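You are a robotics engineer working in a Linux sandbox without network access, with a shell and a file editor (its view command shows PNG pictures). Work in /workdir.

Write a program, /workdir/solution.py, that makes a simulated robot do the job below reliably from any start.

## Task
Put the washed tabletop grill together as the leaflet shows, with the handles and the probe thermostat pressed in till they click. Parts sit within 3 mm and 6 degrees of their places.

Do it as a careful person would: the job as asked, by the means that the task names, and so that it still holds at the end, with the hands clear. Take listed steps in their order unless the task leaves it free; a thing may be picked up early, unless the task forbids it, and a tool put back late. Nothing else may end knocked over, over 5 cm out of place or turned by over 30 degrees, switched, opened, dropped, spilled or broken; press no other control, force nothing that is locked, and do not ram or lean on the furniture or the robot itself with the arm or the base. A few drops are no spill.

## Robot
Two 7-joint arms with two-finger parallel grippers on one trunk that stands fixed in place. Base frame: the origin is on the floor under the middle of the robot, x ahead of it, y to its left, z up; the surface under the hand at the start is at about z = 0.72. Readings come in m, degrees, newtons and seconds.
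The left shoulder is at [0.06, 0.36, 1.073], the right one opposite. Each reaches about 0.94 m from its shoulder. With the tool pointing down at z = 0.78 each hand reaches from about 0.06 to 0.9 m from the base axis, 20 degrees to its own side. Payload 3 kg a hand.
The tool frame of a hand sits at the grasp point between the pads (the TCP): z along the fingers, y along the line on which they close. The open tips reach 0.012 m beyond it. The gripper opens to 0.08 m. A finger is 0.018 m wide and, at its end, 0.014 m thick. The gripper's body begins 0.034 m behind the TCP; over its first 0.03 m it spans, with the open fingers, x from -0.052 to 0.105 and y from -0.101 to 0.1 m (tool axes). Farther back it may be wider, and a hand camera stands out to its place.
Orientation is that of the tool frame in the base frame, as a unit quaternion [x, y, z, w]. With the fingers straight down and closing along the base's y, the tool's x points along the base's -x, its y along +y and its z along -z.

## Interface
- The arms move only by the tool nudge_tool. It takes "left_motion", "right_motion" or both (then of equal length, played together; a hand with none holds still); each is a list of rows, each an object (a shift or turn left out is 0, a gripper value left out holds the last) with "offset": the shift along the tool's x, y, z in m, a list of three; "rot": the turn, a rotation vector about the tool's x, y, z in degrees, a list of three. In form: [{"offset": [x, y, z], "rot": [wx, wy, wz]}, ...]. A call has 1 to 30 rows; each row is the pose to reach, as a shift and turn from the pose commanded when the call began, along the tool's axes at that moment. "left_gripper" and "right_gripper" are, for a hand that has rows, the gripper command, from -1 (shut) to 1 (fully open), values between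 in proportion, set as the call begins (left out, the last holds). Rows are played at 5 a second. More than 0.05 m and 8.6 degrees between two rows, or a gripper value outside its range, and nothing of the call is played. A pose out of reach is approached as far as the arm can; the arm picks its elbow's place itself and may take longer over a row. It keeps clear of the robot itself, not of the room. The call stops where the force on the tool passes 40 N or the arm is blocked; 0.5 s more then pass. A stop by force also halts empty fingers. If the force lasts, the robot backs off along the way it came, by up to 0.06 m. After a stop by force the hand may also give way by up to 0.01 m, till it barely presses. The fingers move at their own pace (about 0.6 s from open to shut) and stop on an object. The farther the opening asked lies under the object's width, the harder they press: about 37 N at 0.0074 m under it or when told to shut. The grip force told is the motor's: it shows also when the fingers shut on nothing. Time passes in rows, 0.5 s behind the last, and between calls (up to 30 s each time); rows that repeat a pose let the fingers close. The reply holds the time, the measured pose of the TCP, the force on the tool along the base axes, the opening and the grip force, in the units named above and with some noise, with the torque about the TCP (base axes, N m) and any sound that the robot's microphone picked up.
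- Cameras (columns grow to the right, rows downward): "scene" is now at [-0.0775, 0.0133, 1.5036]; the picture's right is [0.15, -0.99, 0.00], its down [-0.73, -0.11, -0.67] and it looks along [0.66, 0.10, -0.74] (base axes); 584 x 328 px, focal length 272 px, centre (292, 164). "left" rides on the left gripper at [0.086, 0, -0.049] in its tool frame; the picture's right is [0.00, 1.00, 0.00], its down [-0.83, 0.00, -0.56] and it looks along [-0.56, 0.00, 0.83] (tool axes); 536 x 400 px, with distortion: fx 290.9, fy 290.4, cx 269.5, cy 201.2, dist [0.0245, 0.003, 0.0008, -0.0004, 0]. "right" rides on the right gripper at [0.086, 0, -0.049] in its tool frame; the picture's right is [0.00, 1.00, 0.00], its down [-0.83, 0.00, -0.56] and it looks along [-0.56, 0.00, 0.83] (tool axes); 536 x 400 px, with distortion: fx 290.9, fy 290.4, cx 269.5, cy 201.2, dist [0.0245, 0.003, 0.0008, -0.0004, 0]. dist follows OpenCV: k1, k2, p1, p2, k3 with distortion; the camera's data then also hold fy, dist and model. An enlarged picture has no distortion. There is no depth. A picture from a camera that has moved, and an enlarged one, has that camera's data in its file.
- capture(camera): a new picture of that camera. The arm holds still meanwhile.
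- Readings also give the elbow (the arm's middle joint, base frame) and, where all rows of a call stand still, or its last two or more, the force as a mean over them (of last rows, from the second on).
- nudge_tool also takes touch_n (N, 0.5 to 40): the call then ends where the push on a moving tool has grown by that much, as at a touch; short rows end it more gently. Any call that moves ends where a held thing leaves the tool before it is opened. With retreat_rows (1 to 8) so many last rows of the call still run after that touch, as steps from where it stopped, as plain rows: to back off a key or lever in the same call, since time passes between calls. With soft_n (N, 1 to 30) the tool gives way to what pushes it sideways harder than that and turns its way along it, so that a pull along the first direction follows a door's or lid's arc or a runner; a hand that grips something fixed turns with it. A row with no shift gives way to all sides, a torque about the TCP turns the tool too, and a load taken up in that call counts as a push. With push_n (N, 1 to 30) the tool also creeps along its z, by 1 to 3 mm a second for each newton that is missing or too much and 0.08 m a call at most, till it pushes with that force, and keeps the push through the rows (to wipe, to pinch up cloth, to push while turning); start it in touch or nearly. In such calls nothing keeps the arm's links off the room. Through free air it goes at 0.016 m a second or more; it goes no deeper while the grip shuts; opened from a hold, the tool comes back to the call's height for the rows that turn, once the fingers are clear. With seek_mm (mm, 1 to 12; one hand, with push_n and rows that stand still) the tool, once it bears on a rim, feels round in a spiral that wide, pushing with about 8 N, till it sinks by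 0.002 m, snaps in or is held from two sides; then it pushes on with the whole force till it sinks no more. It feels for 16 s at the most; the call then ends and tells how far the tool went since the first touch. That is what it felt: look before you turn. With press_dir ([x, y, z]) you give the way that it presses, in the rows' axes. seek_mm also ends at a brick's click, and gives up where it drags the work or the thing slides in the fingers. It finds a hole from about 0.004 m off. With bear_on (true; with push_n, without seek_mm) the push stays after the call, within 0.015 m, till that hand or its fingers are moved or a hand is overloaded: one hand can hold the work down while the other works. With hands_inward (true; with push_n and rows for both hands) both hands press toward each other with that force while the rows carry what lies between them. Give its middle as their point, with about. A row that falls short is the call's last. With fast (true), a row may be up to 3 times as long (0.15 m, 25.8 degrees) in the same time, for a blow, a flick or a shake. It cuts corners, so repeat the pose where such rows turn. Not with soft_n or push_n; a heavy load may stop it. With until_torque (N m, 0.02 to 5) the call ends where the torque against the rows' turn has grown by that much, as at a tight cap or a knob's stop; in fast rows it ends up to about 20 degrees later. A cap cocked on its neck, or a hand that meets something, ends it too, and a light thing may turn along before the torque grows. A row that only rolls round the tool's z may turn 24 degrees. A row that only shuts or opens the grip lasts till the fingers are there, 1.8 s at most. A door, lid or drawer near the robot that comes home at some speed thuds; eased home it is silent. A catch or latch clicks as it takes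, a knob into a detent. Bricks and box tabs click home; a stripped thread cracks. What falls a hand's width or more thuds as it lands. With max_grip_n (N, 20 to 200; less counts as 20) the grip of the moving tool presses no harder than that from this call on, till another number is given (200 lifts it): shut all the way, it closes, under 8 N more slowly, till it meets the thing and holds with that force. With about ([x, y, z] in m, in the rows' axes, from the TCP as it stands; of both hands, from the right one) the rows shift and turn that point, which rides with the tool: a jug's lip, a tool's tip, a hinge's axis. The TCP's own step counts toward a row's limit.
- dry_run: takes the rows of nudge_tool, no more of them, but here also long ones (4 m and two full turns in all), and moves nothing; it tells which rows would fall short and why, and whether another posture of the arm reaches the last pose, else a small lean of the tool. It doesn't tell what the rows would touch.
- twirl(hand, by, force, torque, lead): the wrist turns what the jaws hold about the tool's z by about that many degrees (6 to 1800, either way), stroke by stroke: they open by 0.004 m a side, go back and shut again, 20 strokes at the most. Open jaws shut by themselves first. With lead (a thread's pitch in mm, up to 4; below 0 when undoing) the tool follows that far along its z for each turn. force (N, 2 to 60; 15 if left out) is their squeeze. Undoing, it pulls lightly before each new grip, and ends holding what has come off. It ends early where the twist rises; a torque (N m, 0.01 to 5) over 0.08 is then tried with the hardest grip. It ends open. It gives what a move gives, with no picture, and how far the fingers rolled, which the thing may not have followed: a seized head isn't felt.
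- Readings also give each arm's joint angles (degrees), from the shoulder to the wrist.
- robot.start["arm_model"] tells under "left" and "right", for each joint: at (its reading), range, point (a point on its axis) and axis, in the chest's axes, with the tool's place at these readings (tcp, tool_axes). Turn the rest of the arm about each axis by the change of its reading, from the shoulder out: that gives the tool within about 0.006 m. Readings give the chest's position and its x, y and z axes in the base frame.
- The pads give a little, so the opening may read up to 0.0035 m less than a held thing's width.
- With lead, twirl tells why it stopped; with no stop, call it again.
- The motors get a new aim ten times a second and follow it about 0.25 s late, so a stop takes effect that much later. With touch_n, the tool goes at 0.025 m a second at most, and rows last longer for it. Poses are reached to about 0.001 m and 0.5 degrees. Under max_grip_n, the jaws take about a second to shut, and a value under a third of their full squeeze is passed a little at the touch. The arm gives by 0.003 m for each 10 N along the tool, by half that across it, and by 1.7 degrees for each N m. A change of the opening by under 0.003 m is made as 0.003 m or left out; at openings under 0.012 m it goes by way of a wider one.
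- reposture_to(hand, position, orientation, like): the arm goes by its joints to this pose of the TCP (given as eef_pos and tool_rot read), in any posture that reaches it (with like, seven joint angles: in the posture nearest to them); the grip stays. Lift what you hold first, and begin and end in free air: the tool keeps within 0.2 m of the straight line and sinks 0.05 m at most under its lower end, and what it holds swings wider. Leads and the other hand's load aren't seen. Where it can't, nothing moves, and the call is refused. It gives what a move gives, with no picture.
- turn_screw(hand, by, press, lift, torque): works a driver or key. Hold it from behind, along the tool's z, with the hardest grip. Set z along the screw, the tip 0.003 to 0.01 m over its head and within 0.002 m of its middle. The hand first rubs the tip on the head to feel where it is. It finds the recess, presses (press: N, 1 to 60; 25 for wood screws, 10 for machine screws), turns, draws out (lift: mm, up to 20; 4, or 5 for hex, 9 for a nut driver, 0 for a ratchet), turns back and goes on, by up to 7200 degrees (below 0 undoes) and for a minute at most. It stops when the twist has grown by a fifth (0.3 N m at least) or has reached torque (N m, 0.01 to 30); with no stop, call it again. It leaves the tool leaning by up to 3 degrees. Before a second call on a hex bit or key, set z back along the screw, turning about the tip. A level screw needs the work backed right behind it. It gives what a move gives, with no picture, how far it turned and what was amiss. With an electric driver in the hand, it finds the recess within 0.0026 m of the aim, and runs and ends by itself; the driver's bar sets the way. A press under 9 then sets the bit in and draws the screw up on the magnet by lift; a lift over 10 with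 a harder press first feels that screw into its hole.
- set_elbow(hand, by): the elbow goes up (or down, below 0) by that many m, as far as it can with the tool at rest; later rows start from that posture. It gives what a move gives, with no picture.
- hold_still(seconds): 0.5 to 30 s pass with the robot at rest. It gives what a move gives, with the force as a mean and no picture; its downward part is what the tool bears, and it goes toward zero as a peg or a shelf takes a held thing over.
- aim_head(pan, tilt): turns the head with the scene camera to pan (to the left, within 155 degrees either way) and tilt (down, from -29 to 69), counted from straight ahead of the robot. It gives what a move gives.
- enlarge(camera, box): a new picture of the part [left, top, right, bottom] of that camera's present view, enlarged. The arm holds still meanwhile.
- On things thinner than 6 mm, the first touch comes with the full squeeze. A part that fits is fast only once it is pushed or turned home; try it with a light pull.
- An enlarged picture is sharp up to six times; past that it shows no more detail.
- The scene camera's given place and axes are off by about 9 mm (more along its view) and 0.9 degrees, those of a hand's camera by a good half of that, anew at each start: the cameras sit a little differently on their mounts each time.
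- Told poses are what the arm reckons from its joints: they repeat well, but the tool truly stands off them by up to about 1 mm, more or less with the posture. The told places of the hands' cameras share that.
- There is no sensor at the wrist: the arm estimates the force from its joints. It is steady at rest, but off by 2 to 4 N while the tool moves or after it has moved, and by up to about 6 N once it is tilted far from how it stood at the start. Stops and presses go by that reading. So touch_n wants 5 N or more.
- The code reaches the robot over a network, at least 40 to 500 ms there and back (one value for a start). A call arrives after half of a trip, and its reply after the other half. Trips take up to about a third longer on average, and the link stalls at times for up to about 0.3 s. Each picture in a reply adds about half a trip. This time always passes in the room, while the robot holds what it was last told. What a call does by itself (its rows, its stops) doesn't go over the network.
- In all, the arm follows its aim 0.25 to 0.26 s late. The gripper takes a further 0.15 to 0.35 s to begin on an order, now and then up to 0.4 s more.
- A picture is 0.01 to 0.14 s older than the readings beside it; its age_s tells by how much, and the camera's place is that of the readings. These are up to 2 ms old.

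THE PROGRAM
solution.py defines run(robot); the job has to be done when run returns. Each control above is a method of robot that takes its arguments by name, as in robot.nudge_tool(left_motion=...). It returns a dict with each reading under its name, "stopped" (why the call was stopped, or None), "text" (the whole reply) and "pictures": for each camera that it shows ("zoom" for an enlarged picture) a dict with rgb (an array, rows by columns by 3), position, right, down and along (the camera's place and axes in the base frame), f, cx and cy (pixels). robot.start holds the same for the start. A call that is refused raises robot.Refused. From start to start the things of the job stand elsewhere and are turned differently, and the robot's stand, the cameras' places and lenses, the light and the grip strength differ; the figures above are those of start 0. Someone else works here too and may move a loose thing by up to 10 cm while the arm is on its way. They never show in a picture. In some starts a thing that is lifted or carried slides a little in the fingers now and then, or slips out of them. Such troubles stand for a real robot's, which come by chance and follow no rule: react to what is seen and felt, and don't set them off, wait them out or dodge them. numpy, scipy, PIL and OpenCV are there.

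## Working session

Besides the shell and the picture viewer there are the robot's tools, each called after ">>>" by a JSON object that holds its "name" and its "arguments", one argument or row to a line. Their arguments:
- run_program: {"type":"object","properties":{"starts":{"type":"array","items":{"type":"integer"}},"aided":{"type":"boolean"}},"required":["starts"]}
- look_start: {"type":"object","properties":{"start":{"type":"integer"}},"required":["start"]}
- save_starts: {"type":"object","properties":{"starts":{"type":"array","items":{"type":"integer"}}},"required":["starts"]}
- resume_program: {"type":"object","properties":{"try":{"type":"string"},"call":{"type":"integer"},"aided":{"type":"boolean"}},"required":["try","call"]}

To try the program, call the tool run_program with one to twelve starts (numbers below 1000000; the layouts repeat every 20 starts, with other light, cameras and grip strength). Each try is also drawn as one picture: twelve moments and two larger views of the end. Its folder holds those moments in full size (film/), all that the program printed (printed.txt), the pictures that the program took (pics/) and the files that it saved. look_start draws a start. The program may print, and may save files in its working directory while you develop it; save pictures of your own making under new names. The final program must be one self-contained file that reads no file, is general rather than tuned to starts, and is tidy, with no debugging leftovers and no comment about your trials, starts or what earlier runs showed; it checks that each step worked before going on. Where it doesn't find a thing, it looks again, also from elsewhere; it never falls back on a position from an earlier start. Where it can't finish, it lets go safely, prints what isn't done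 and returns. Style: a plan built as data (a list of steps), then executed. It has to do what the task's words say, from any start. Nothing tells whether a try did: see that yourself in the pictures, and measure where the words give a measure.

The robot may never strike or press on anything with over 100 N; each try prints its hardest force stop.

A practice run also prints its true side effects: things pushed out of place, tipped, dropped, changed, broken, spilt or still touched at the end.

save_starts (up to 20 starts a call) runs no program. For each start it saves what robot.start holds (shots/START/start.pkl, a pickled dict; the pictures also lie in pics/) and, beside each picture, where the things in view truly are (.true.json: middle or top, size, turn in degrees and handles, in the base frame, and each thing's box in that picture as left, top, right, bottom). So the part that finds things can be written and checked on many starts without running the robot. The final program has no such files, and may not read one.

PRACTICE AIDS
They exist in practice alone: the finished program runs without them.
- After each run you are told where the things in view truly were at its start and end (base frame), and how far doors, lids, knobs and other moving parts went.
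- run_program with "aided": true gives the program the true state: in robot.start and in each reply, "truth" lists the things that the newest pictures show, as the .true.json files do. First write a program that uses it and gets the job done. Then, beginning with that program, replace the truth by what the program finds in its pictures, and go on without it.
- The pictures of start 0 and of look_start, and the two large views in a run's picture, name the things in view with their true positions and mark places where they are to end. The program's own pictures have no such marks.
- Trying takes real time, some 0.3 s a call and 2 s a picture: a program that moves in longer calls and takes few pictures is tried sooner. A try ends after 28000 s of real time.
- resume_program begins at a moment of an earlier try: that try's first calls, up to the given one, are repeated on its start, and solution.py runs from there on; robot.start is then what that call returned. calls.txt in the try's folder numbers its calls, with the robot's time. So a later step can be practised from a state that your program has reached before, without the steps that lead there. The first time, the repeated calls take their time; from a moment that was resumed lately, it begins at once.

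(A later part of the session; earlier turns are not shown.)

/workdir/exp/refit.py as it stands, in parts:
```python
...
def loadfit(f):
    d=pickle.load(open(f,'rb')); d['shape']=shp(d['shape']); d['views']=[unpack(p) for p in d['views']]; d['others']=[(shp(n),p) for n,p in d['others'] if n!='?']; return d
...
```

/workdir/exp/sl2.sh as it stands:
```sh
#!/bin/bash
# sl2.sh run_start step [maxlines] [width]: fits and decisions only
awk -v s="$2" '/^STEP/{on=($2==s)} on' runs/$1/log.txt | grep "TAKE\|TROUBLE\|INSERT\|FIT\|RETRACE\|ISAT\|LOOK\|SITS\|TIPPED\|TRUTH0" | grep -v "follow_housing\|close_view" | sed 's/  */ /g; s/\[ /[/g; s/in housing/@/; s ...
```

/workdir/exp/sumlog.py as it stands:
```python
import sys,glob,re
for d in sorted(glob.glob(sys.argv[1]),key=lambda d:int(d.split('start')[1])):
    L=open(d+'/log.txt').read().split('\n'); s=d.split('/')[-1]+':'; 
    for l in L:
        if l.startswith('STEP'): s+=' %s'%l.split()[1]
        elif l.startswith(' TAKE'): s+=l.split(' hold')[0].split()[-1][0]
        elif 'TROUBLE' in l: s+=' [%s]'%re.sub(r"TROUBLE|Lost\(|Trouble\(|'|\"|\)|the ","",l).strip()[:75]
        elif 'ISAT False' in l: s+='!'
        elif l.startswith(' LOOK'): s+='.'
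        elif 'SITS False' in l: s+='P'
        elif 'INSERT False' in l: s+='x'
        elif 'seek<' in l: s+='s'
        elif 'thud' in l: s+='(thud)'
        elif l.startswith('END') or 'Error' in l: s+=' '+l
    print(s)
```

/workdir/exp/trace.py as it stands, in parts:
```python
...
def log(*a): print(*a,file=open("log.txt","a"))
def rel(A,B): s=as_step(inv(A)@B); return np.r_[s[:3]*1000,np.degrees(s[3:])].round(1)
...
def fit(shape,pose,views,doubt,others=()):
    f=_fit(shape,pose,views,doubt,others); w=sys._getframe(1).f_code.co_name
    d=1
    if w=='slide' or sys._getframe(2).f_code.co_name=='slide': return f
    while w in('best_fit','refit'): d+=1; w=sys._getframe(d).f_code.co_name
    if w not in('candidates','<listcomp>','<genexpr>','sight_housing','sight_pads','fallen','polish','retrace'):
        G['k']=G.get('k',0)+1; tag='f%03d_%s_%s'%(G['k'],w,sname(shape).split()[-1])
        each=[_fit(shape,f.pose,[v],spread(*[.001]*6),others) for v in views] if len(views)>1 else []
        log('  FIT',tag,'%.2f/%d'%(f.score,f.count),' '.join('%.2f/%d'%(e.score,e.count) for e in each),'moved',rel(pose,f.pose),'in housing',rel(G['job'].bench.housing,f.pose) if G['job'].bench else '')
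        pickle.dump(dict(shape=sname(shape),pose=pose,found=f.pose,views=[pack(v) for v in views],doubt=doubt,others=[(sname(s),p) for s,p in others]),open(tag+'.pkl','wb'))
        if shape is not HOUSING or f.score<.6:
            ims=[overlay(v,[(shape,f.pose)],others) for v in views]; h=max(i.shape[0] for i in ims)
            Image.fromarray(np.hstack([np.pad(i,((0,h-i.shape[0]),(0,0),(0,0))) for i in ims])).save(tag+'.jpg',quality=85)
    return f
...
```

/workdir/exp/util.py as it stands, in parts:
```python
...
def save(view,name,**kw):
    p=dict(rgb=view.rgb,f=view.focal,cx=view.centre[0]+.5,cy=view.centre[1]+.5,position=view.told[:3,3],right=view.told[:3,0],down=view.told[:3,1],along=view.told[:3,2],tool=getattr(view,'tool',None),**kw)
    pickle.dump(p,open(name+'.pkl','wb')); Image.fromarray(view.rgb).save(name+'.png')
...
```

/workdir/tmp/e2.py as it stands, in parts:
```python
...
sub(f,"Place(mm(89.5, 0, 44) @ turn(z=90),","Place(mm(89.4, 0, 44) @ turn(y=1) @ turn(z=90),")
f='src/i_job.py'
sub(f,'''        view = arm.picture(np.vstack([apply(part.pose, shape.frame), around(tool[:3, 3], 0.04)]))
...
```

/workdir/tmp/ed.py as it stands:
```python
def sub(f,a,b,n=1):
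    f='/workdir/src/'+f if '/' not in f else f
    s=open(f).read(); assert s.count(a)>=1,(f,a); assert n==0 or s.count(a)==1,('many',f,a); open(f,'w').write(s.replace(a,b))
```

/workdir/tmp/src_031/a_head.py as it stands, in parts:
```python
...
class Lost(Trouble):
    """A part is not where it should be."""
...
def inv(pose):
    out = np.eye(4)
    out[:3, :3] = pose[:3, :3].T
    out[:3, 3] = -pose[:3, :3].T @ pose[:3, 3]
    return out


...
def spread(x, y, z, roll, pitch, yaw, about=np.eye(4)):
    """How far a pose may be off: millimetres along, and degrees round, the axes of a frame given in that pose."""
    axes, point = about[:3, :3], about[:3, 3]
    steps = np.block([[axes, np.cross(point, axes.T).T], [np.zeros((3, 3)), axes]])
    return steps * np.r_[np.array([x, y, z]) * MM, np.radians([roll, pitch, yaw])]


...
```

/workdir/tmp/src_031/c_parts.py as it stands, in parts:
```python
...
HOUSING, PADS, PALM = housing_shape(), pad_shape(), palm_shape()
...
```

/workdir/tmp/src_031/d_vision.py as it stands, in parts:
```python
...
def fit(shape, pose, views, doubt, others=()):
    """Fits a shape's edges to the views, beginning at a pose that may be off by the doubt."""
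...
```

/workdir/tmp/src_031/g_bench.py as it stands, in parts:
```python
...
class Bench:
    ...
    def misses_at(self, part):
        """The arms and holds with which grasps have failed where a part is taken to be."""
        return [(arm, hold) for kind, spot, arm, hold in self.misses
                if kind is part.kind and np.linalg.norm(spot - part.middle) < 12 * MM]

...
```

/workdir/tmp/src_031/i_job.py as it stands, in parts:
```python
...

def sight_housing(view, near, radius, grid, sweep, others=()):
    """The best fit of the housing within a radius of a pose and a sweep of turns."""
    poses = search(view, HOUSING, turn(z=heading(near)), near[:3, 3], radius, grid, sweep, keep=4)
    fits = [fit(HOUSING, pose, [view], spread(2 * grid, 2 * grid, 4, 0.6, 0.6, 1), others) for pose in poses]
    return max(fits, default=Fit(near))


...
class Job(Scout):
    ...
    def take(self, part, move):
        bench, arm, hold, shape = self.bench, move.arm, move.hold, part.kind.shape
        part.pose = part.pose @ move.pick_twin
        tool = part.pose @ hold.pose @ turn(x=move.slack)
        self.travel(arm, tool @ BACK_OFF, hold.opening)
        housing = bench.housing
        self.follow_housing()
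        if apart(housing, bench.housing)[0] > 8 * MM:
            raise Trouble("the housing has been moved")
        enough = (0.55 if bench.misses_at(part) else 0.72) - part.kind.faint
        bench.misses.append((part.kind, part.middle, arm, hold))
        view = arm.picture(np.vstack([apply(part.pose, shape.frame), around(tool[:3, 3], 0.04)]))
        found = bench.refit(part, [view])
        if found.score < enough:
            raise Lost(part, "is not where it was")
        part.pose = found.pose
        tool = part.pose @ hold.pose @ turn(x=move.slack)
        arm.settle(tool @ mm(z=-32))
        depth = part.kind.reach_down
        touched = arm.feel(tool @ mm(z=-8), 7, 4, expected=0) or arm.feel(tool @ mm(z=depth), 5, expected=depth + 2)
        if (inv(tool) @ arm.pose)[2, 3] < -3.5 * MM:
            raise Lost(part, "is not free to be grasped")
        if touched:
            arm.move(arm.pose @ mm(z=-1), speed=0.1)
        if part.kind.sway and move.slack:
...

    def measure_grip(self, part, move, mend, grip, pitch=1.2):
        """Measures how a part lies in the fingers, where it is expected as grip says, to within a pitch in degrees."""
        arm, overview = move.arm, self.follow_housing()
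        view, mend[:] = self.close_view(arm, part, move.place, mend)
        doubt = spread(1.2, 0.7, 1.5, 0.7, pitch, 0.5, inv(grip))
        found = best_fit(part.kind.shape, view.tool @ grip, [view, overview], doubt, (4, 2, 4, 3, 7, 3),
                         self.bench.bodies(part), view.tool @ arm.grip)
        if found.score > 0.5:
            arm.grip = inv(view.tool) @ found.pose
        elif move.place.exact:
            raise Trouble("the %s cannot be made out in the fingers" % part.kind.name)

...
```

```bash
cd /workdir; python3 exp/sumlog.py 'runs/031_*' | sed 's/ END.*//; s/ call [0-9]*//g' | cut -c1-330; exp/sl2.sh 031_start172 5 45 150
```

```text
031_start164: 0r 1l 2l 3r 4rs 5l!lr 6r 7l 8l 9r 10l 11l 12l.. 13r 14l 15r....
031_start165: 0r 1l 2l 3l 4l 5r 6r 7l 8r 9r 10l 11r 12r.. 13r 14lxxxxx 15l...P.P 13r.P....
031_start166: 0r 1l [heat reflector slipped out of fingers]l 2l 3r 4l 5rrl 6r [heating element slipped out of fingers]r 7l 8l 9r 10l 11l 12l.. 13r [bun warmer slipped out of fingers]r [bun warmer slipped out of fingers]r [bun warmer slipped out of fingers]r 14r 15r....
031_start167: 0l 1l 2l 3l 4l 5r 6r 7l 8l 9r 10l 11lx 12l.. 13r 14r 15lr....
031_start168: 0r 1l 2l 3l 4l 5 [(choose insulator cannot be brought to its place by either hand]lrrr 6l 7l 8l [carrying handle is not where it was]l 9r 10l 11l 12l.. 13l 14r 15r....
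031_start169: 0r 1l 2l 3r 4l 5l 6r 7l 8l 9r 10l 11l 12l!!l.. 13r 14r 15r....
031_start170: 0r 1l 2l 3l 4l 5r 6r 7l 8l 9r 10l 11l 12l.. 13r 14r 15r....
031_start171: 0r 1l 2l 3r 4r 5r 6r 7l 8rsl 9r 10l 11l 12l.. 13r 14l 15l!....
031_start172: 0r 1l 2l 3r 4l 5l [insulator is not where it was]l [insulator is not where it was]l [insulator is not where it was]l [insulator is not where it was]l [insulator is not where it was]l [insulator is not where it was]l [insulator is not where it was]
031_start173: 0r 1l 2l [insulator did not come between fingers as it should]l 3r 4l 5l 6r 7l 8l 9r 10l 11l 12l.. 13r 14r 15l [grease cup slipped out of fingers]r....
031_start174: 0r 1l 2l 3r 4l 5r 6r 7l 8l 9r 10lxxxxxxxx 11l 12l [long splash guard slipped out of fingers]lx.P.. 13r 14lx 15l..P....
031_start175: 0l 1l 2l 3l 4l 5l 6rl 7l 8l 9r 10l 11l 12l.. 13r!!l!!l!!l 14r 15r....
 TAKE insulator left hold 10 slack 0 at [-42.6 -198.2 9.2 -66.8 70.6 67. ] to [-165. 159.9 9. -0. 90. 0. ]
 f064_take_insulator 0.30/9 [-0. 0.9 0.1 -0.1 -0. -0. ] @ [-40.3 -172.3 9.3 71.7 67.9 -71.5]
 f065_take_insulator 0.30/9 [-0. 1.1 0.1 -0.1 -0. -0. ] @ [-40.1 -172.3 9.3 71.7 67.9 -71.5]
 TROUBLE Lost('the insulator is not where it was') call 167
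 RETRACE 1 insulator last [-41.1 -172.1 9.3 71.8 67.8 -71.6] -> [(array([-41.8, -171.5, 9.4, 71.3, 68.2, -71. ]), False)] 57s
 TAKE insulator left hold 10 slack 0 at [-41.8 -171.5 9.4 71.3 68.2 -71. ] to [-165. 160. 9. -0. 90. 0.]
 f068_take_insulator 0.13/4 [0.2 0.1 -0.4 -0. 0. -0. ] @ [-41.6 -171.1 9.2 71.3 68.2 -71. ]
 f069_take_insulator 0.26/8 [-0. 1.5 0.7 -0. 0. -0. ] @ [-40.3 -172.2 9.4 71.2 68.2 -71. ]
 TROUBLE Lost('the insulator is not where it was') call 186
 RETRACE 2 insulator last [-41.8 -171.5 9.4 71.3 68.2 -71. ] -> [(array([-41.8, -171.4, 9.2, 71.1, 68.3, -70.8]), False)] 56s
 TAKE insulator left hold 10 slack 0 at [-41.8 -171.4 9.2 71.1 68.3 -70.8] to [-165. 159.9 9. -0. 90. 0. ]
 f072_take_insulator 0.13/4 [-0. 0.1 0. -0. -0. -0. ] @ [-41.6 -171.4 9.2 71.1 68.4 -70.8]
 f073_take_insulator 0.13/4 [-0. 0.8 0. -0.1 -0. -0. ] @ [-41. -171.5 9.2 71.1 68.4 -70.8]
 TROUBLE Lost('the insulator is not where it was') call 204
 RETRACE 3 insulator last [-41.8 -171.5 9.2 71.1 68.3 -70.8] -> [(array([-41.9, -171.6, 9.2, 71.3, 68.2, -71.1]), False)] 42s
 TAKE insulator left hold 10 slack 0 at [-41.9 -171.6 9.2 71.3 68.2 -71.1] to [-165. 159.9 9. -0. 90. 0. ]
 f076_take_insulator 0.25/8 [-0.2 0.5 0.4 -0. -0. -0. ] @ [-41.4 -172. 9.4 71.2 68.2 -71. ]
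 f077_take_insulator 0.25/8 [-0. 0.9 0.7 0. 0. 0. ] @ [-41. -172.2 9.2 71.3 68.2 -71.1]
 TROUBLE Lost('the insulator is not where it was') call 222
 RETRACE 4 insulator last [-41.8 -171.5 9.2 71.3 68.2 -71.1] -> [(array([-41.8, -171.6, 9.1, 71. , 68.2, -70.9]), False)] 45s
 TAKE insulator left hold 10 slack 0 at [-41.8 -171.6 9.1 71. 68.2 -70.9] to [-164.9 160. 9. -0. 90. 0. ]
 f080_take_insulator 0.25/8 [-0.2 0.6 0.4 -0.1 -0. -0. ] @ [-41.3 -172. 9.3 71. 68.3 -70.9]
 f081_take_insulator 0.25/8 [-0. 0.8 0.7 0. 0. 0. ] @ [-41.1 -172.2 9.1 71. 68.2 -70.9]
 TROUBLE Lost('the insulator is not where it was') call 240
 RETRACE 5 insulator last [-41.9 -171.6 9.1 71. 68.2 -70.9] -> [(array([-41.5, -171.4, 9.2, 71.5, 68.2, -71.1]), False)] 50s
 TAKE insulator left hold 10 slack 0 at [-41.5 -171.4 9.2 71.5 68.2 -71.1] to [-165.1 159.9 9. -0. 90. 0. ]
 f084_take_insulator 0.18/6 [0. 0. -0. -0. -0. -0.] @ [-41.3 -171.5 9.2 71.5 68.2 -71.1]
 f085_take_insulator 0.19/6 [-0. 0.7 0.1 -0.1 -0. -0. ] @ [-40.7 -171.7 9.2 71.4 68.3 -71. ]
 TROUBLE Lost('the insulator is not where it was') call 258
 RETRACE 6 insulator last [-41.4 -171.5 9.2 71.5 68.2 -71.1] -> [(array([-41.9, -171.4, 9.2, 71.2, 68.4, -70.8]), False)] 53s
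 TAKE insulator left hold 10 slack 0 at [-41.9 -171.4 9.2 71.2 68.4 -70.8] to [-165. 159.9 9. -0. 90. 0. ]
 f088_take_insulator 0.33/10 [-0.3 1.3 0.8 -0.1 -0. -0. ] @ [-40.6 -172.2 9.5 71.1 68.5 -70.7]
 f089_take_insulator 0.32/10 [-0.1 1.6 1.1 -0.2 -0. -0. ] @ [-40.3 -172.6 9.3 71. 68.5 -70.6]
 TROUBLE Lost('the insulator is not where it was') call 276
```

```bash
cd /workdir && python3 - <<'E'
from PIL import Image
import glob
fs=[glob.glob('runs/031_start172/f06[45]*.jpg')[0]]+sorted(glob.glob('runs/030_start152/f*take_insulator.jpg'))[4:6]
ims=[Image.open(f) for f in fs]; print(fs,[i.size for i in ims])
W=sum(i.width for i in ims); o=Image.new('RGB',(W,max(i.height for i in ims))); x=0
for i in ims: o.paste(i,(x,0)); x+=i.width
o.thumbnail((1500,600)); o.save('tmp/a.png')
E
exp/sl2.sh 030_start152 5 45 130 | grep "TAKE\|take"; sed -n 40,125p src/d_vision.py
```

```text
['runs/031_start172/f064_take_insulator.jpg', 'runs/030_start152/f080_take_insulator.jpg', 'runs/030_start152/f091_take_insulator.jpg'] [(804, 594), (804, 594), (804, 594)]
 TAKE insulator right hold 8 slack 0 at [-41.2 -198.1 10.1 -66.4 70.5 67. ] to [-165.1 160. 9. -0. 90. 0. ]
 f067_take_insulator 0.97/111 [1.6 0.2 0.4 -0.6 0.3 0. ] @ [-41.4 -197.6 8.5 -67.1 70.5 67.3]
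 TAKE insulator right hold 5 slack 0 at [-137.7 161.9 8.9 127.5 0. -127.1] to [-89. -70. 62. 0. 0. 0.]
 f080_take_insulator 0.94/100 [-0. 0.1 -0.3 0.2 0.1 0. ] @ [-137.4 161.8 8.9 -127.5 0.2 126.9]
 TAKE insulator right hold 0 slack 0 at [-89.8 -68.2 62.1 0.3 0.1 105. ] to [-55. -95. 39.7 0. 0. 0. ]
 f091_take_insulator 0.98/91 [0.8 -0.2 -0.1 0. 0.1 0. ] @ [-89.7 -67.4 62.1 0.3 0.2 105. ]
        image = self.smooth if image is None else image
        return cv2.remap(image, pixels[..., 0], pixels[..., 1], cv2.INTER_LINEAR, borderMode=cv2.BORDER_REPLICATE)

    def colours(self, points):
        return self.sample(self.project(np.reshape(points, (1, -1, 3))))[0]

    def ground(self, pixels, height):
        """Where the rays through the pixels meet a level plane."""
        pixels = np.atleast_2d(pixels)
        rays = np.c_[(pixels - self.centre) / self.focal, np.ones(len(pixels))] @ self.pose[:3, :3].T
        return self.pose[:3, 3] + rays * ((height - self.pose[2, 3]) / np.minimum(rays[:, 2:], -0.05))


class Edges:
    """The edges of a shape that a view should show, and the picture's contrast across each of them.

    Offsets are counted in pixels, or in steps of FINEST where the pixels are finer than the shapes are exact.
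    Where other things stand in front, an edge's red side tells it from their outlines.
    """
    STEP, FINEST = 0.5, 0.4 * MM

    def __init__(self, view, shape, pose, reach, others=()):
        to_camera = inv(view.pose) @ pose
        eye = inv(to_camera)[:3, 3]
        points, tangents, bright, marks, red = shape.outline(eye, pose[2, :3])
        seen = np.linalg.norm(np.cross(unit(points - eye), tangents), axis=1) > 0.25
        seen[seen] = view.shows(apply(pose, points[seen]), others=others)
        seen[seen] = ~shape.hides(eye, points[seen], -0.12 * MM)
        self.index, self.count = np.flatnonzero(seen), int(seen.sum())
        points, tangents, bright, self.marks, red = (each[seen] for each in (points, tangents, bright, marks, red))
        self.pixels = view.project(apply(pose, points))
        along = unit(view.project(apply(pose, points + tangents * 1e-4)) - self.pixels)
        self.normals = along[:, ::-1] * (-1, 1)
        local = apply(to_camera, points)
        coarse = np.maximum(self.FINEST * view.focal / local[:, 2:], 1)
        pull = np.c_[self.normals, -np.sum(self.normals * local[:, :2], 1) / local[:, 2]]
        pull *= view.focal / local[:, 2:] / coarse
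        self.by_camera = -np.c_[pull, np.cross(local, pull)]
        pull = pull @ to_camera[:3, :3]
        self.by_pose = np.c_[pull, np.cross(points, pull)]
        self.polarity = np.sign(np.round(np.sum(pull * bright, 1), 6))
        self.floor = 1.2 * view.grain + 0.8
        self.offsets = np.arange(-int(reach / self.STEP) - 1, int(reach / self.STEP) + 2) * self.STEP
        self.contrast = np.zeros((self.count, len(self.offsets)))
        if self.count:
            across = np.r_[self.offsets - self.STEP, self.offsets[-2:] + self.STEP]
            line = self.pixels[:, None] + across[:, None] * (coarse * self.normals)[:, None]
            colour = sum(view.sample(line + k * (coarse * along)[:, None]) for k in (-1.5, 0, 1.5)) / 3
            change = (colour[:, 2:] - colour[:, :-2]) / (2 * self.STEP)
            self.contrast = np.linalg.norm(change, axis=2)
            self.contrast[change.sum(2) * self.polarity[:, None] < 0] = 0
            if red.any() and others:
                side = np.sign(np.round(np.sum(pull * red, 1, keepdims=True), 6))
                beside = view.sample(line[:, 1:-1] + (2 * side * coarse * self.normals)[:, None])
                self.contrast[(beside[..., 0] < 1.1 * beside[..., 1] + 6) & (side != 0)] = 0

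    def response(self):
        return self.contrast ** 2 / (self.contrast ** 2 + (2.5 * self.floor) ** 2)

    def nearest(self, width):
        """For each edge point the offset of the best edge near it, in pixels, and how clear that edge is."""
        c = self.contrast
        peaks = (c[:, 1:-1] >= c[:, :-2]) & (c[:, 1:-1] > c[:, 2:]) & (c[:, 1:-1] > self.floor)
        merit = peaks * np.sqrt(c[:, 1:-1]) * np.exp(-0.5 * (self.offsets[1:-1] / width) ** 2)
        rows, best = np.arange(self.count), merit.argmax(1) + 1
        left, top, right = (c[rows, best + k] for k in (-1, 0, 1))
        part = np.clip(0.5 * (left - right) / np.minimum(left - 2 * top + right, -1e-6), -0.5, 0.5)
        return self.offsets[best] + part * self.STEP, peaks.any(1) * self.response()[rows, best]

    def weigh(self, width):
        """Offsets, and weights for them that fade where an edge lies farther off than width."""
        offsets, clear = self.nearest(width)
        return offsets, clear / (1 + (2 * offsets / width) ** 2) ** 2


@dataclass
class Fit:
    pose: np.ndarray
    score: float = 0.0
    count: int = 0          # how many edge points it rests on
    views: int = 0          # how many views show enough of them
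    all_round: float = 0.0  # the score of the edges that run in the direction in which it is least
    marked: float = 0.0     # how many points of the marked edges are met

    def __lt__(self, other):
        return self.score < other.score
```

View /workdir/tmp/a.png

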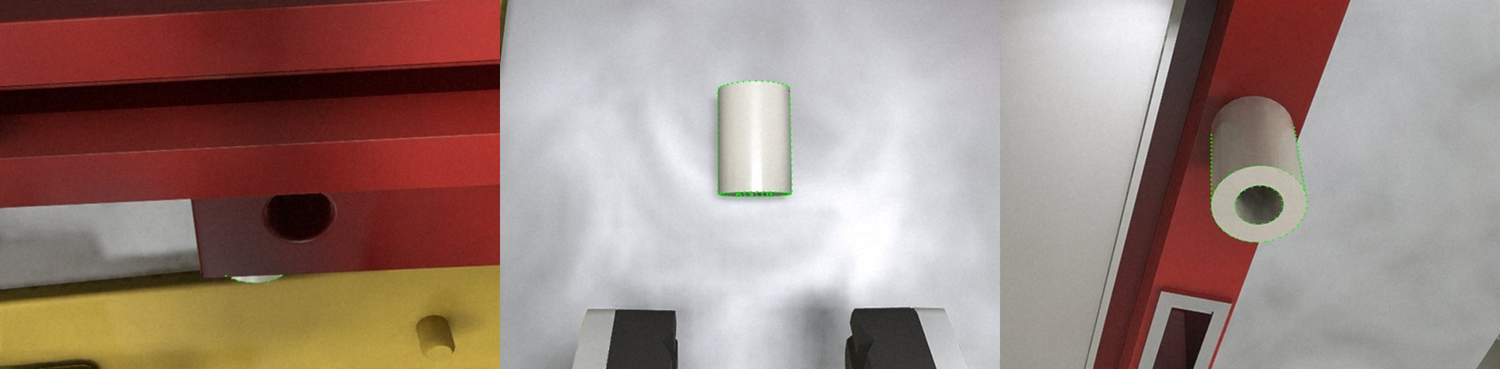

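```bash
cd /workdir && echo 174; awk '/^STEP/{on=($2==10)} on' runs/031_start174/log.txt | grep "INSERT\|grip_guard\|close_view\|TAKE\|seat" | sed 's/  */ /g; s/\[ /[/g; s/in housing/@/; s/measure_//; s/FIT //; s/ moved//; s/_housing//' | awk '/INSERT/{print p2; print p; print; next} /TAKE|seat/{print} /close_view/{p2=$0} {p=$0}' | cut -c1-125; echo 165;  awk '/^STEP/{on=($2==14)} on' runs/031_start165/log.txt | grep "INSERT\|grip_\|close_view\|TAKE\|seat" | sed 's/  */ /g; s/\[ /[/g; s/in housing/@/; s/measure_//; s/FIT //; s/ moved//; s/_housing//' | awk '/INSERT/{print p2; print p; print; next} /TAKE|seat/{print} /close_view/{p2=$0} {p=$0}' | cut -c1-125
```

```text
174
 TAKE sloped splash guard left hold 10 slack -4 at [175.7 5.5 4.9 3.5 -3.8 -90.1] to [5. 129. 44. 0. 0. 0.]
 f145_close_view 0.56/135 [0.4 0.6 -0. 0. -0. -0. ] @ [0.9 -0.8 -0.2 -0. -0. -0.1]
 f146_grip_guard 0.95/136 0.96/68 0.93/68 [-0.1 0.5 -1. 0.5 0. -0.4] @ [4.5 128.9 69.8 0.4 0.2 -0.1]
 INSERT False off [0.3 0.1 12.9] clicked False
 f155_close_view 0.55/125 [0.1 -0.2 -0.1 -0. 0. -0. ] @ [0.8 -0.9 -0.4 -0. -0. -0.2]
 f156_grip_guard 0.93/141 0.93/71 0.93/70 [-1. 0.1 0.5 0.3 0.1 -0.1] @ [5.3 128.6 71.2 0.2 -0.1 -0.1]
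 INSERT False off [0.6 -0.8 14.4] clicked False
 f165_close_view 0.52/118 [0.2 -0.1 0. -0. 0. -0. ] @ [1. -0.8 -0.3 -0. -0. -0.2]
 f166_grip_guard 0.92/140 0.92/68 0.90/72 [-0.6 0. 0.2 0.1 0.1 -0.1] @ [5.9 129.8 70.6 -0. -0.1 -0. ]
 INSERT False off [-0.1 -0.1 14.3] clicked False
 f175_close_view 0.48/146 [-0.2 -0.1 -0.1 -0. 0. -0. ] @ [0.8 -0.8 -0.5 -0. 0. -0.2]
 f176_grip_guard 0.93/137 0.94/65 0.91/72 [-0.8 0.3 0.3 0.5 0.1 -0.4] @ [5.1 127.6 70.4 0.1 0.1 -0.1]
 INSERT False off [-0.4 -0.6 14.6] clicked False
 f185_close_view 0.50/126 [-0.2 -0. -0. -0. 0. -0. ] @ [0.7 -0.7 -0.5 -0. 0. -0.2]
 f186_grip_guard 0.93/136 0.94/64 0.91/72 [-0.3 -0. 0.2 0. 0. 0. ] @ [7.1 129.4 69.7 -0.1 0.1 -0.1]
 INSERT False off [-1.4 -0.1 5.9] clicked False
 f195_close_view 0.49/132 [0. 0. -0.2 -0. 0. -0. ] @ [0.8 -0.6 -0.6 -0. 0. -0.2]
 f196_grip_guard 0.97/134 0.97/62 0.97/72 [0.1 0. -0.2 -0. 0. 0. ] @ [3.6 128.8 70.6 0.2 0.1 0.2]
 INSERT False off [0.5 -0.3 13. ] clicked False
 f205_close_view 0.51/114 [0.3 -0. 0. -0. -0. 0. ] @ [0.9 -0.7 -0.5 -0. 0. -0.2]
 f206_grip_guard 0.94/134 0.96/62 0.93/72 [-0.7 -0.2 0.4 -0. 0.1 0.1] @ [6.6 130.4 70.4 0.1 0.1 0.2]
 INSERT False off [-1.6 -0.1 4.8] clicked False
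 f215_close_view 0.53/155 [0. 0.3 -0.1 0. 0. 0. ] @ [0.7 -0.7 -0.5 -0. 0. -0.2]
 f216_grip_guard 0.96/133 0.96/62 0.96/71 [0.1 0.1 -0.4 0. 0. 0. ] @ [3.9 127.6 70. -0. 0. -0.4]
 INSERT False off [0.4 0. 11.8] clicked False
 f225_close_view 0.54/140 [0.2 0.2 -0.1 0. -0. -0. ] @ [0.7 -0.6 -0.6 -0. 0. -0.2]
 f226_grip_guard 0.95/135 0.97/63 0.93/72 [0. -0. -0.1 0.1 0. -0.1] @ [7.4 128.2 69.2 0.1 -0. 0.2]
 INSERT True off [-1.1 -2. 3.5] clicked False
 f229_seat_guard 0.79/398 0.86/217 0.68/181 [0.3 0.1 -0.1 3.5 0. 0.2] @ [5.3 129.1 43.9 3.5 0. 0.2]
 f230_seat_guard 0.80/396 0.86/213 0.73/183 [2.4 0.4 0.2 3.8 0.4 0.2] @ [7.4 129.4 44.2 3.8 0.4 0.2]
165
 TAKE probe thermostat left hold 0 slack 0 at [-96.1 -234.3 4.9 0.1 -0. 0.6] to [-104. -88. 10. 0. 0. 0.]
 f209_close_view 0.82/95 [-0.2 0.5 0.1 0. -0. -0. ] @ [-0.8 2.9 0.4 -0. -0. 0.1]
 f211_grip_thermostat 0.78/150 0.79/150 0.00/0 [1.8 -0.4 1.1 -0.5 -2.9 0.1] @ [-147.4 -86.7 10.1 -0.5 -2.3 0.2]
 INSERT False off [-32.1 0.5 0.5] clicked False
 f213_close_view 0.85/94 [-0.1 0.4 0.5 0. -0. -0. ] @ [-0.7 2.8 0.8 0. -0. 0.1]
 f215_grip_thermostat 0.82/151 0.82/151 0.00/0 [1.3 -0.3 0.5 -0. -3.5 -0.6] @ [-147.9 -86.9 7.8 0. -3. -0.5]
 INSERT False off [-34.1 -0. -0.3] clicked False
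 f217_close_view 0.79/95 [-0.2 0.2 0.1 -0. -0. -0. ] @ [-0.8 2.6 0.4 -0. -0. 0.1]
 f219_grip_thermostat 0.81/150 0.81/150 0.00/0 [1.2 -0.2 0.4 0.1 -3. -0.4] @ [-147.7 -86.2 8.7 0. -3.2 -0.3]
 INSERT False off [-28. 0.2 0.6] clicked False
 f229_close_view 0.85/95 [0. 0.1 0.2 -0. -0. -0. ] @ [-0.7 2.7 0.7 -0. -0. 0.1]
 f231_grip_thermostat 0.82/150 0.82/150 0.00/0 [2.4 -0.6 1.4 -0.3 -4.5 -0.6] @ [-146.7 -87.2 11.7 -0.6 -3.9 -0.5]
 INSERT False off [-34.6 -0.3 -0.4] clicked False
 f233_close_view 0.83/98 [-0.3 0.3 0.3 -0. -0. 0. ] @ [-1.1 3. 0.7 -0. -0. 0.1]
 f235_grip_thermostat 0.81/150 0.81/150 0.00/0 [1.9 0.3 1.1 0.4 -3.6 -0.1] @ [-147.8 -86.1 13.1 0.2 -3.7 0. ]
 INSERT False off [-32.7 -0.7 0.4] clicked False
 f245_close_view 0.73/98 [-0.1 0.4 0.3 -0. -0. 0. ] @ [-0.9 3.1 0.8 -0. -0. 0.1]
 f247_grip_thermostat 0.82/150 0.81/150 0.00/0 [2. 0.2 1.2 0.4 -3.7 -0.1] @ [-147.5 -86.3 11.5 0.5 -3.8 0. ]
 INSERT True off [1.4 1.4 -0.5] clicked True
 f250_seat_thermostat 0.98/138 0.98/138 0.00/0 [1.3 2.9 -0.4 -0.1 -0.3 -0.3] @ [-102.7 -85.1 9.6 -0.1 -0.3 -0.3]
```

```bash
cd /workdir && python3 - <<'E'
exec(open('/workdir/tmp/ed.py').read())
sub('i_job.py','''        enough = (0.55 if bench.misses_at(part) else 0.72) - part.kind.faint
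''','''        misses = len(bench.misses_at(part))
''')
sub('i_job.py','''        if found.score < enough:
            raise Lost(part, "is not where it was")
        part.pose = found.pose
''','''        if found.score >= (0.55 if misses else 0.72) - part.kind.faint:
            part.pose = found.pose
        elif misses < (1 if found.count < 30 else 3):       # else it has been found there anew, and only shows badly
            raise Lost(part, "is not where it was")
''')
E
awk 'length>120' src/*.py; R=runs/031_start172:5 ./mk
```

```text
call 163
```

>>> {"name": "resume_program", "arguments": {
  "try": "runs/031_start172",
  "call": 163
}}

```text
start 172: the program ran to its end; ended at 982 s after 401 calls; force stops 0; side effects: none; picture: runs/032_start172/film.png
truly, at the start (base frame, m): grill housing middle [0.615, 0.115, 0.751], turned -90.0 degrees; cooking plate middle [0.531, 0.475, 0.739], turned -94.0 degrees; heat reflector middle [0.71, 0.463, 0.735], turned -94.0 degrees; insulator middle [0.592, -0.123, 0.739], turned -90.0 degrees; insulator middle [0.573, -0.07, 0.728], turned 177.0 degrees; insulator middle [0.481, -0.045, 0.733], turned -165.0 degrees; insulator middle [0.625, -0.161, 0.739], turned -11.0 degrees; heating element middle [0.754, -0.186, 0.737], turned -86.0 degrees; grease chute middle [0.625, -0.288, 0.739], turned -86.0 degrees; grease cup middle [0.526, -0.242, 0.739], turned -86.0 degrees; bun warmer middle [0.644, -0.341, 0.736], turned 4.0 degrees; long splash guard middle [0.808, 0.134, 0.759], turned -95.0 degrees; sloped splash guard middle [0.783, 0.136, 0.759], turned -95.0 degrees; sloped splash guard middle [0.758, 0.138, 0.759], turned -95.0 degrees; carrying handle middle [0.67, -0.139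, 0.751], turned 4.0 degrees; carrying handle middle [0.677, -0.249, 0.751], turned 4.0 degrees
truly, at the end (base frame, m): grill housing middle [0.616, 0.115, 0.751], turned -90.0 degrees; cooking plate middle [0.613, 0.115, 0.79], turned -90.0 degrees; heat reflector middle [0.615, 0.113, 0.767], turned -90.0 degrees; insulator middle [0.56, 0.209, 0.773], turned 80.0 degrees; insulator middle [0.561, 0.02, 0.773], turned 142.0 degrees; insulator middle [0.67, 0.02, 0.773], turned 159.0 degrees; heating element middle [0.617, 0.114, 0.771], turned -90.0 degrees; grease chute middle [0.526, 0.115, 0.771], turned -90.0 degrees; grease cup middle [0.542, 0.114, 0.743], turned -90.0 degrees; bun warmer middle [0.659, 0.116, 0.826], turned 90.0 degrees; long splash guard middle [0.706, 0.115, 0.799], turned -90.0 degrees; sloped splash guard middle [0.62, 0.242, 0.799], turned 0.0 degrees; sloped splash guard middle [0.621, -0.013, 0.799], turned 0.0 degrees; carrying handle middle [0.615, 0.268, 0.782], turned -90.0 degrees; carrying handle middle [0.616, -0.038, 0.782], turned -90.0 degrees; probe thermostat middle [0.499, 0.026, 0.748], turned -90.0 degrees
```

```bash
cd /workdir && python3 exp/sumlog.py 'runs/032_*' | cut -c1-300; exp/sl2.sh 032_start172 7 20 150 | grep -v take; for r in runs/02[568]_start* runs/03[01]_start*; do grep "seat_plate\|examine_plate" $r/log.txt | tail -1 | sed 's/.*in housing \[ *//; s/\]//' | awk -v r=${r##*start} '{printf "%s(%.1f,%.1f,%.1f) ",r,$1,$2,$6}'; done; echo; grep -n "def plate_shape" -A22 src/c_parts.py
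```

```text
032_start172: 5l [insulator is not where it was call 168]lrr 6r 7l! 8l 9r 10l 11l 12l.. 13r 14l 15l.... END t 982 real 884 calls 564
 TAKE cooking plate left hold 4 slack 0 at [-81.3 359.9 5.9 0.2 0. -3.7] to [0. 0. 55.8 0. 0. 0. ]
 f122_grip_plate 0.87/446 0.73/79 0.95/369 [-0.8 2.3 -3.5 0.2 1.9 0.3] @ [11.9 1.3 155.7 0.4 46.9 0.2]
 f125_grip_plate 0.70/488 0.60/77 0.90/410 [0.4 1.1 -0.2 0.2 -0.8 0.2] @ [18.2 -1.8 137.1 -0.6 42.4 0.3]
 f126_grip_plate 0.93/473 0.84/84 0.93/390 [-0.4 -0.6 -1.7 0. 0.9 0.1] @ [13.6 -1.4 134.6 -0.5 46.1 0.4]
 INSERT True off [-58.8 -0.6 -105. ] clicked False
 f129_seat_plate 0.88/843 0.88/402 0.87/441 [-2.7 0.1 0.7 -0.1 0.4 -0.2] @ [-2.7 0.1 56.5 -0.1 0.4 -0.2]
 ISAT False [-2.7 0.1 0.7 -0.1 0.4 -0.2]
 f131_examine_plate 0.88/1245 0.83/654 0.92/591 [-0.4 -0.7 0.8 0.1 -0.4 -0.1] @ [-0.4 -0.7 56.6 0.1 -0.4 -0.1]
 ISAT True [-0.4 -0.7 0.8 0.1 -0.4 -0.1]
113(-1.6,-0.4,0.2) 114(0.4,-1.1,-0.2) 115(0.1,0.0,1.2) 116(-0.4,-1.0,-0.1) 117(-0.7,-0.6,-0.2) 118(0.4,0.8,0.9) 119(-1.2,0.5,-0.2) 121(-1.0,-0.1,0.0) 123(-1.1,0.6,0.0) 124(-0.7,0.3,0.1) 127(-0.1,-0.7,-0.0) 128(-0.3,0.4,0.1) 129(1.3,0.8,-0.0) 130(0.0,-1.3,0.0) 131(-0.2,0.4,-0.1) 132(-0.9,0.4,0.4) 133(0.5,0.7,0.4) 134(-0.3,0.9,0.4) 136(-0.4,0.3,-0.2) 137(-0.2,0.5,-0.1) 138(0.3,-1.3,-0.2) 139(-0.0,-1.2,-0.1) 140(0.1,-0.6,-0.3) 135(0.0,0.6,0.0) 141(1.2,-0.1,0.2) 142(-1.6,-0.5,0.0) 143(-0.6,-0.0,-0.4) 144(-1.1,1.4,-0.2) 145(0.4,0.9,-0.0) 146(0.5,0.4,0.1) 147(-0.1,0.6,-0.2) 148(0.4,0.1,0.4) 149(-0.7,0.2,0.1) 150(-0.7,0.3,-0.6) 151(-0.5,-0.8,0.1) 152(-0.3,-0.6,0.1) 153(-0.5,-1.3,0.3) 154(0.2,1.4,0.2) 155(-1.8,0.1,-0.2) 156(0.0,-1.2,-0.0) 157(0.2,0.6,0.5) 158(-1.5,-0.2,-0.5) 159(-1.6,-0.3,-0.5) 160(-1.1,-0.5,0.3) 161(-0.9,-0.3,0.1) 162(-1.7,-1.2,-0.1) 163(0.1,-0.6,-0.1) 164(-1.6,0.2,-0.1)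 165(-0.2,-0.1,0.1) 166(-0.4,-0.8,0.2) 167(0.1,0.4,0.1) 168(0.3,-1.9,-0.1) 169(-1.4,-0.9,0.1) 170(0.5,-0.9,-0.6) 171(0.5,-0.1,-0.1) 173(-0.4,-0.1,0.7) 174(-0.7,-0.8,0.2) 175(-0.8,-1.6,-0.1) 
80:def plate_shape():
81-    s = Shape(3)
82-    s.block((-79.5, 81), (-120, 120), (10, 14))
83-    s.box((77, 81), (-120, 120), (10, 26))
84-    s.rectangle((-74, 74), (-113, 113), 0)
85-    s.loop([(-72, 0, 14), (-50.7, 12.3, 14), (-50.7, -12.3, 14)], inside=1, mark=1)
86-    for side in (1, -1):
87-        s.box((-81, -77), sorted((12 * side, 120 * side)), (10, 26))
88-        s.box((-77, 77), sorted((116 * side, 120 * side)), (10, 26))
89-        s.block(sorted((74 * side, 71.5 * side)), (-113, 113), (0, 10))
90-        s.block((-74, 74), sorted((113 * side, 110.5 * side)), (0, 10))
91-    return s
92-
93-
94-def handle_shape():
95-    s = Shape(2)
96-    s.box((-42.8, 42.8), (-7.9, 7.9), (34, 46), rounding=3, glare=-1)
97-    for side in (1, -1):
98-        s.rod((34 * side, 0, 11.6), (34 * side, 0, 34), 13.4, glare=-1)
99-        s.circle((34 * side, 0, 11.6), 13.4, inside=-1)
100-        s.block((34 * side - 2, 34 * side + 2), (-2, 2), (0, 12))
101-    return s
102-
```

```bash
cd /workdir && cat > tmp/g172.py <<'E'
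from exp.refit import *
import re
for lg in sorted(glob.glob('runs/02[4568]_start*/log.txt')+glob.glob('runs/03[012]_start*/log.txt')):
    L=open(lg).read().split('\n'); d0=os.path.dirname(lg); first=None
    for i,l in enumerate(L):
        m=re.match(r'  FIT (f\d+_measure_seat_(\w+)) ([\d.]+)',l)
        if m and (first is None or first[3]<i-1 or float(m[3])>first[2]+.07): first=(m[1],m[2],float(m[3]),i)
        if 'ISAT True' in l or 'TAKE' in l or 'SITS' in l: first=None
        m=re.match(r'  FIT (f\d+_examine_(\w+)) ([\d.]+)',l)
        if m and first and first[1]==m[2] and m[2] in('plate','warmer','cup','element','reflector') and first[2]>.75:
            a=loadfit(d0+'/'+first[0]+'.pkl'); b=loadfit(d0+'/'+m[1]+'.pkl')
            r=fit(b['shape'],b['pose']@inv(a['pose'])@a['found'],b['views'],b['doubt'],b['others'])
            h=b['others'][0][1]; hf=fit(HOUSING,h,b['views'],spread(1.5,1.5,1,.1,.1,.3),b['others'][1:]+[(b['shape'],r.pose)])
            f=lambda A,B:'%4.1f %4.1f %4.1f'%tuple(rel(A,B)[:3])
            print(d0[5:8],d0[14:],m[2],'first %.2f'%first[2],f(a['pose'],a['found']),'| exam',m[3],f(b['pose'],b['found']),'| from first %.2f'%r.score,f(b['pose'],r.pose),'| hous %.2f'%hf.score,f(h,hf.pose))
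            first=None
E
sed -i '2a import os' tmp/g172.py; ./py tmp/g172.py
```

```text
025 115 plate first 0.87 -0.2 -2.2  1.4 | exam 0.87  0.4 -2.2  2.0 | from first 0.88  0.4 -2.3  2.1 | hous 0.87  0.2 -0.1  0.7
026 137 warmer first 0.84  3.9  2.3  0.3 | exam 0.78  4.5  2.5 -0.3 | from first 0.80  4.9  2.8  0.1 | hous 0.73 -1.5 -0.1 -0.7
026 137 warmer first 0.86 -1.0 -0.3  4.4 | exam 0.50  1.6  0.0  3.5 | from first 0.80 -0.1  0.1  4.5 | hous 0.70 -1.6 -0.2 -0.8
026 139 plate first 0.84 -2.0 -1.0  1.3 | exam 0.90 -0.0 -1.2  1.0 | from first 0.89 -0.1 -1.2  1.1 | hous 0.88  1.0 -0.3 -0.0
028 142 warmer first 0.82  0.7 -1.4  4.9 | exam 0.83 -0.8 -1.3  5.6 | from first 0.75 -0.7 -1.8  6.3 | hous 0.73 -1.0 -1.3  0.8
028 142 warmer first 0.87 -2.4  1.7  0.1 | exam 0.83 -1.6  2.2  0.8 | from first 0.83 -1.7  2.4  0.8 | hous 0.74 -0.8 -1.1  0.5
028 145 warmer first 0.92 -0.2  0.4  3.0 | exam 0.92  1.0 -0.2  3.6 | from first 0.92  0.8 -0.2  3.9 | hous 0.80  1.2 -0.6  0.8
028 145 warmer first 0.92 -1.8  0.2  3.4 | exam 0.69  1.3 -0.3  3.0 | from first 0.90 -0.6 -0.3  3.5 | hous 0.67  1.1  3.4  0.2
028 145 warmer first 0.91  3.6  2.1  2.9 | exam 0.88  4.8  1.5  2.8 | from first 0.87  4.7  1.8  3.0 | hous 0.80  1.2 -0.7  0.6
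028 145 warmer first 0.93  1.0  0.4  7.4 | exam 0.61 -3.9  0.2  4.2 | from first 0.88  0.4  0.7  8.1 | hous 0.79  1.2 -0.6  0.9
028 145 warmer first 0.91  0.2  0.3  7.5 | exam 0.68 -3.7  0.3  4.2 | from first 0.88 -0.5  0.9  8.2 | hous 0.80  1.2 -0.7  0.8
028 145 warmer first 0.93  0.0 -0.1  7.7 | exam 0.68 -3.7  0.7  6.7 | from first 0.89 -0.7  0.4  8.4 | hous 0.80  0.9 -0.7  0.7
028 145 warmer first 0.90 -2.2  1.9  7.4 | exam 0.67  1.9  1.2  5.8 | from first 0.87 -0.6  1.2  8.1 | hous 0.79  1.4 -0.8  0.7
028 145 warmer first 0.92 -1.5  1.0  7.6 | exam 0.67  2.1  0.7  5.8 | from first 0.88 -0.3  0.5  7.8 | hous 0.81  1.3 -0.7  0.7
028 145 warmer first 0.92 -1.8  1.6  7.4 | exam 0.61  1.9 -1.1  5.2 | from first 0.86 -0.6  1.3  7.7 | hous 0.79  1.3 -0.3  0.8
028 145 warmer first 0.91 -2.1  2.1  7.6 | exam 0.70  1.8  1.1  5.3 | from first 0.83 -0.4  1.4  7.5 | hous 0.74  1.5 -0.8  0.7
028 145 warmer first 0.91 -0.6 -0.2  7.2 | exam 0.94 -2.0  0.4  7.2 | from first 0.93 -1.8  0.5  7.6 | hous 0.81  1.0 -0.7  0.8
028 145 warmer first 0.92  0.1 -0.7  7.5 | exam 0.66 -3.5  0.2  5.8 | from first 0.87 -0.9 -0.4  7.9 | hous 0.79  1.2 -0.5  0.8
028 145 warmer first 0.91 -1.3  1.2  7.5 | exam 0.66  2.5  0.6  7.1 | from first 0.90 -0.2  0.5  8.5 | hous 0.82  1.2 -0.7  0.8
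028 145 warmer first 0.92 -1.8  1.3  7.4 | exam 0.68  1.9  1.0  5.6 | from first 0.88 -0.7  0.8  8.3 | hous 0.80  1.2 -0.7  0.7
028 147 warmer first 0.89  0.8  2.1  0.2 | exam 0.92  2.4  2.7 -1.2 | from first 0.93  2.3  2.8 -1.1 | hous 0.77  0.2  0.9 -0.3
030 153 cup first 0.76  0.9 -0.0  4.3 | exam 0.75 -0.2  1.1  4.8 | from first 0.76 -0.3  1.1  5.0 | hous 0.00  0.0  0.0  0.0
030 155 element first 0.93 -1.7 -0.9  1.1 | exam 0.84 -0.7 -1.3  0.7 | from first 0.84 -0.7 -1.3  0.8 | hous 0.87 -0.2 -0.0  0.3
030 155 warmer first 0.90 -1.2 -0.9  0.4 | exam 0.85 -1.4 -1.2  0.3 | from first 0.85 -1.4 -1.2  0.3 | hous 0.00  0.0  0.0  0.0
030 162 plate first 0.87 -1.7 -1.3  1.1 | exam 0.89 -2.5 -1.9  1.4 | from first 0.89 -2.6 -1.9  1.4 | hous 0.90 -1.2 -0.4  0.2
031 175 warmer first 0.86  0.4 -0.8 -0.4 | exam 0.82 -0.2 -2.6 -0.5 | from first 0.81  0.1 -2.6 -0.2 | hous 0.00  0.0  0.0  0.0
031 175 warmer first 0.89 -0.8  0.4  4.6 | exam 0.88 -0.3  0.3  4.3 | from first 0.89 -0.3  0.4  4.6 | hous 0.84 -1.0 -1.0  0.2
031 175 warmer first 0.85  2.5  1.2  0.0 | exam 0.89  3.2  1.5  0.1 | from first 0.91  3.2  1.7  0.1 | hous 0.87 -0.9 -0.7 -0.0
032 172 plate first 0.88 -2.7  0.1  0.7 | exam 0.88 -0.4 -0.7  0.8 | from first 0.88 -0.4 -0.7  0.9 | hous 0.87  2.1 -1.1 -0.3
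```

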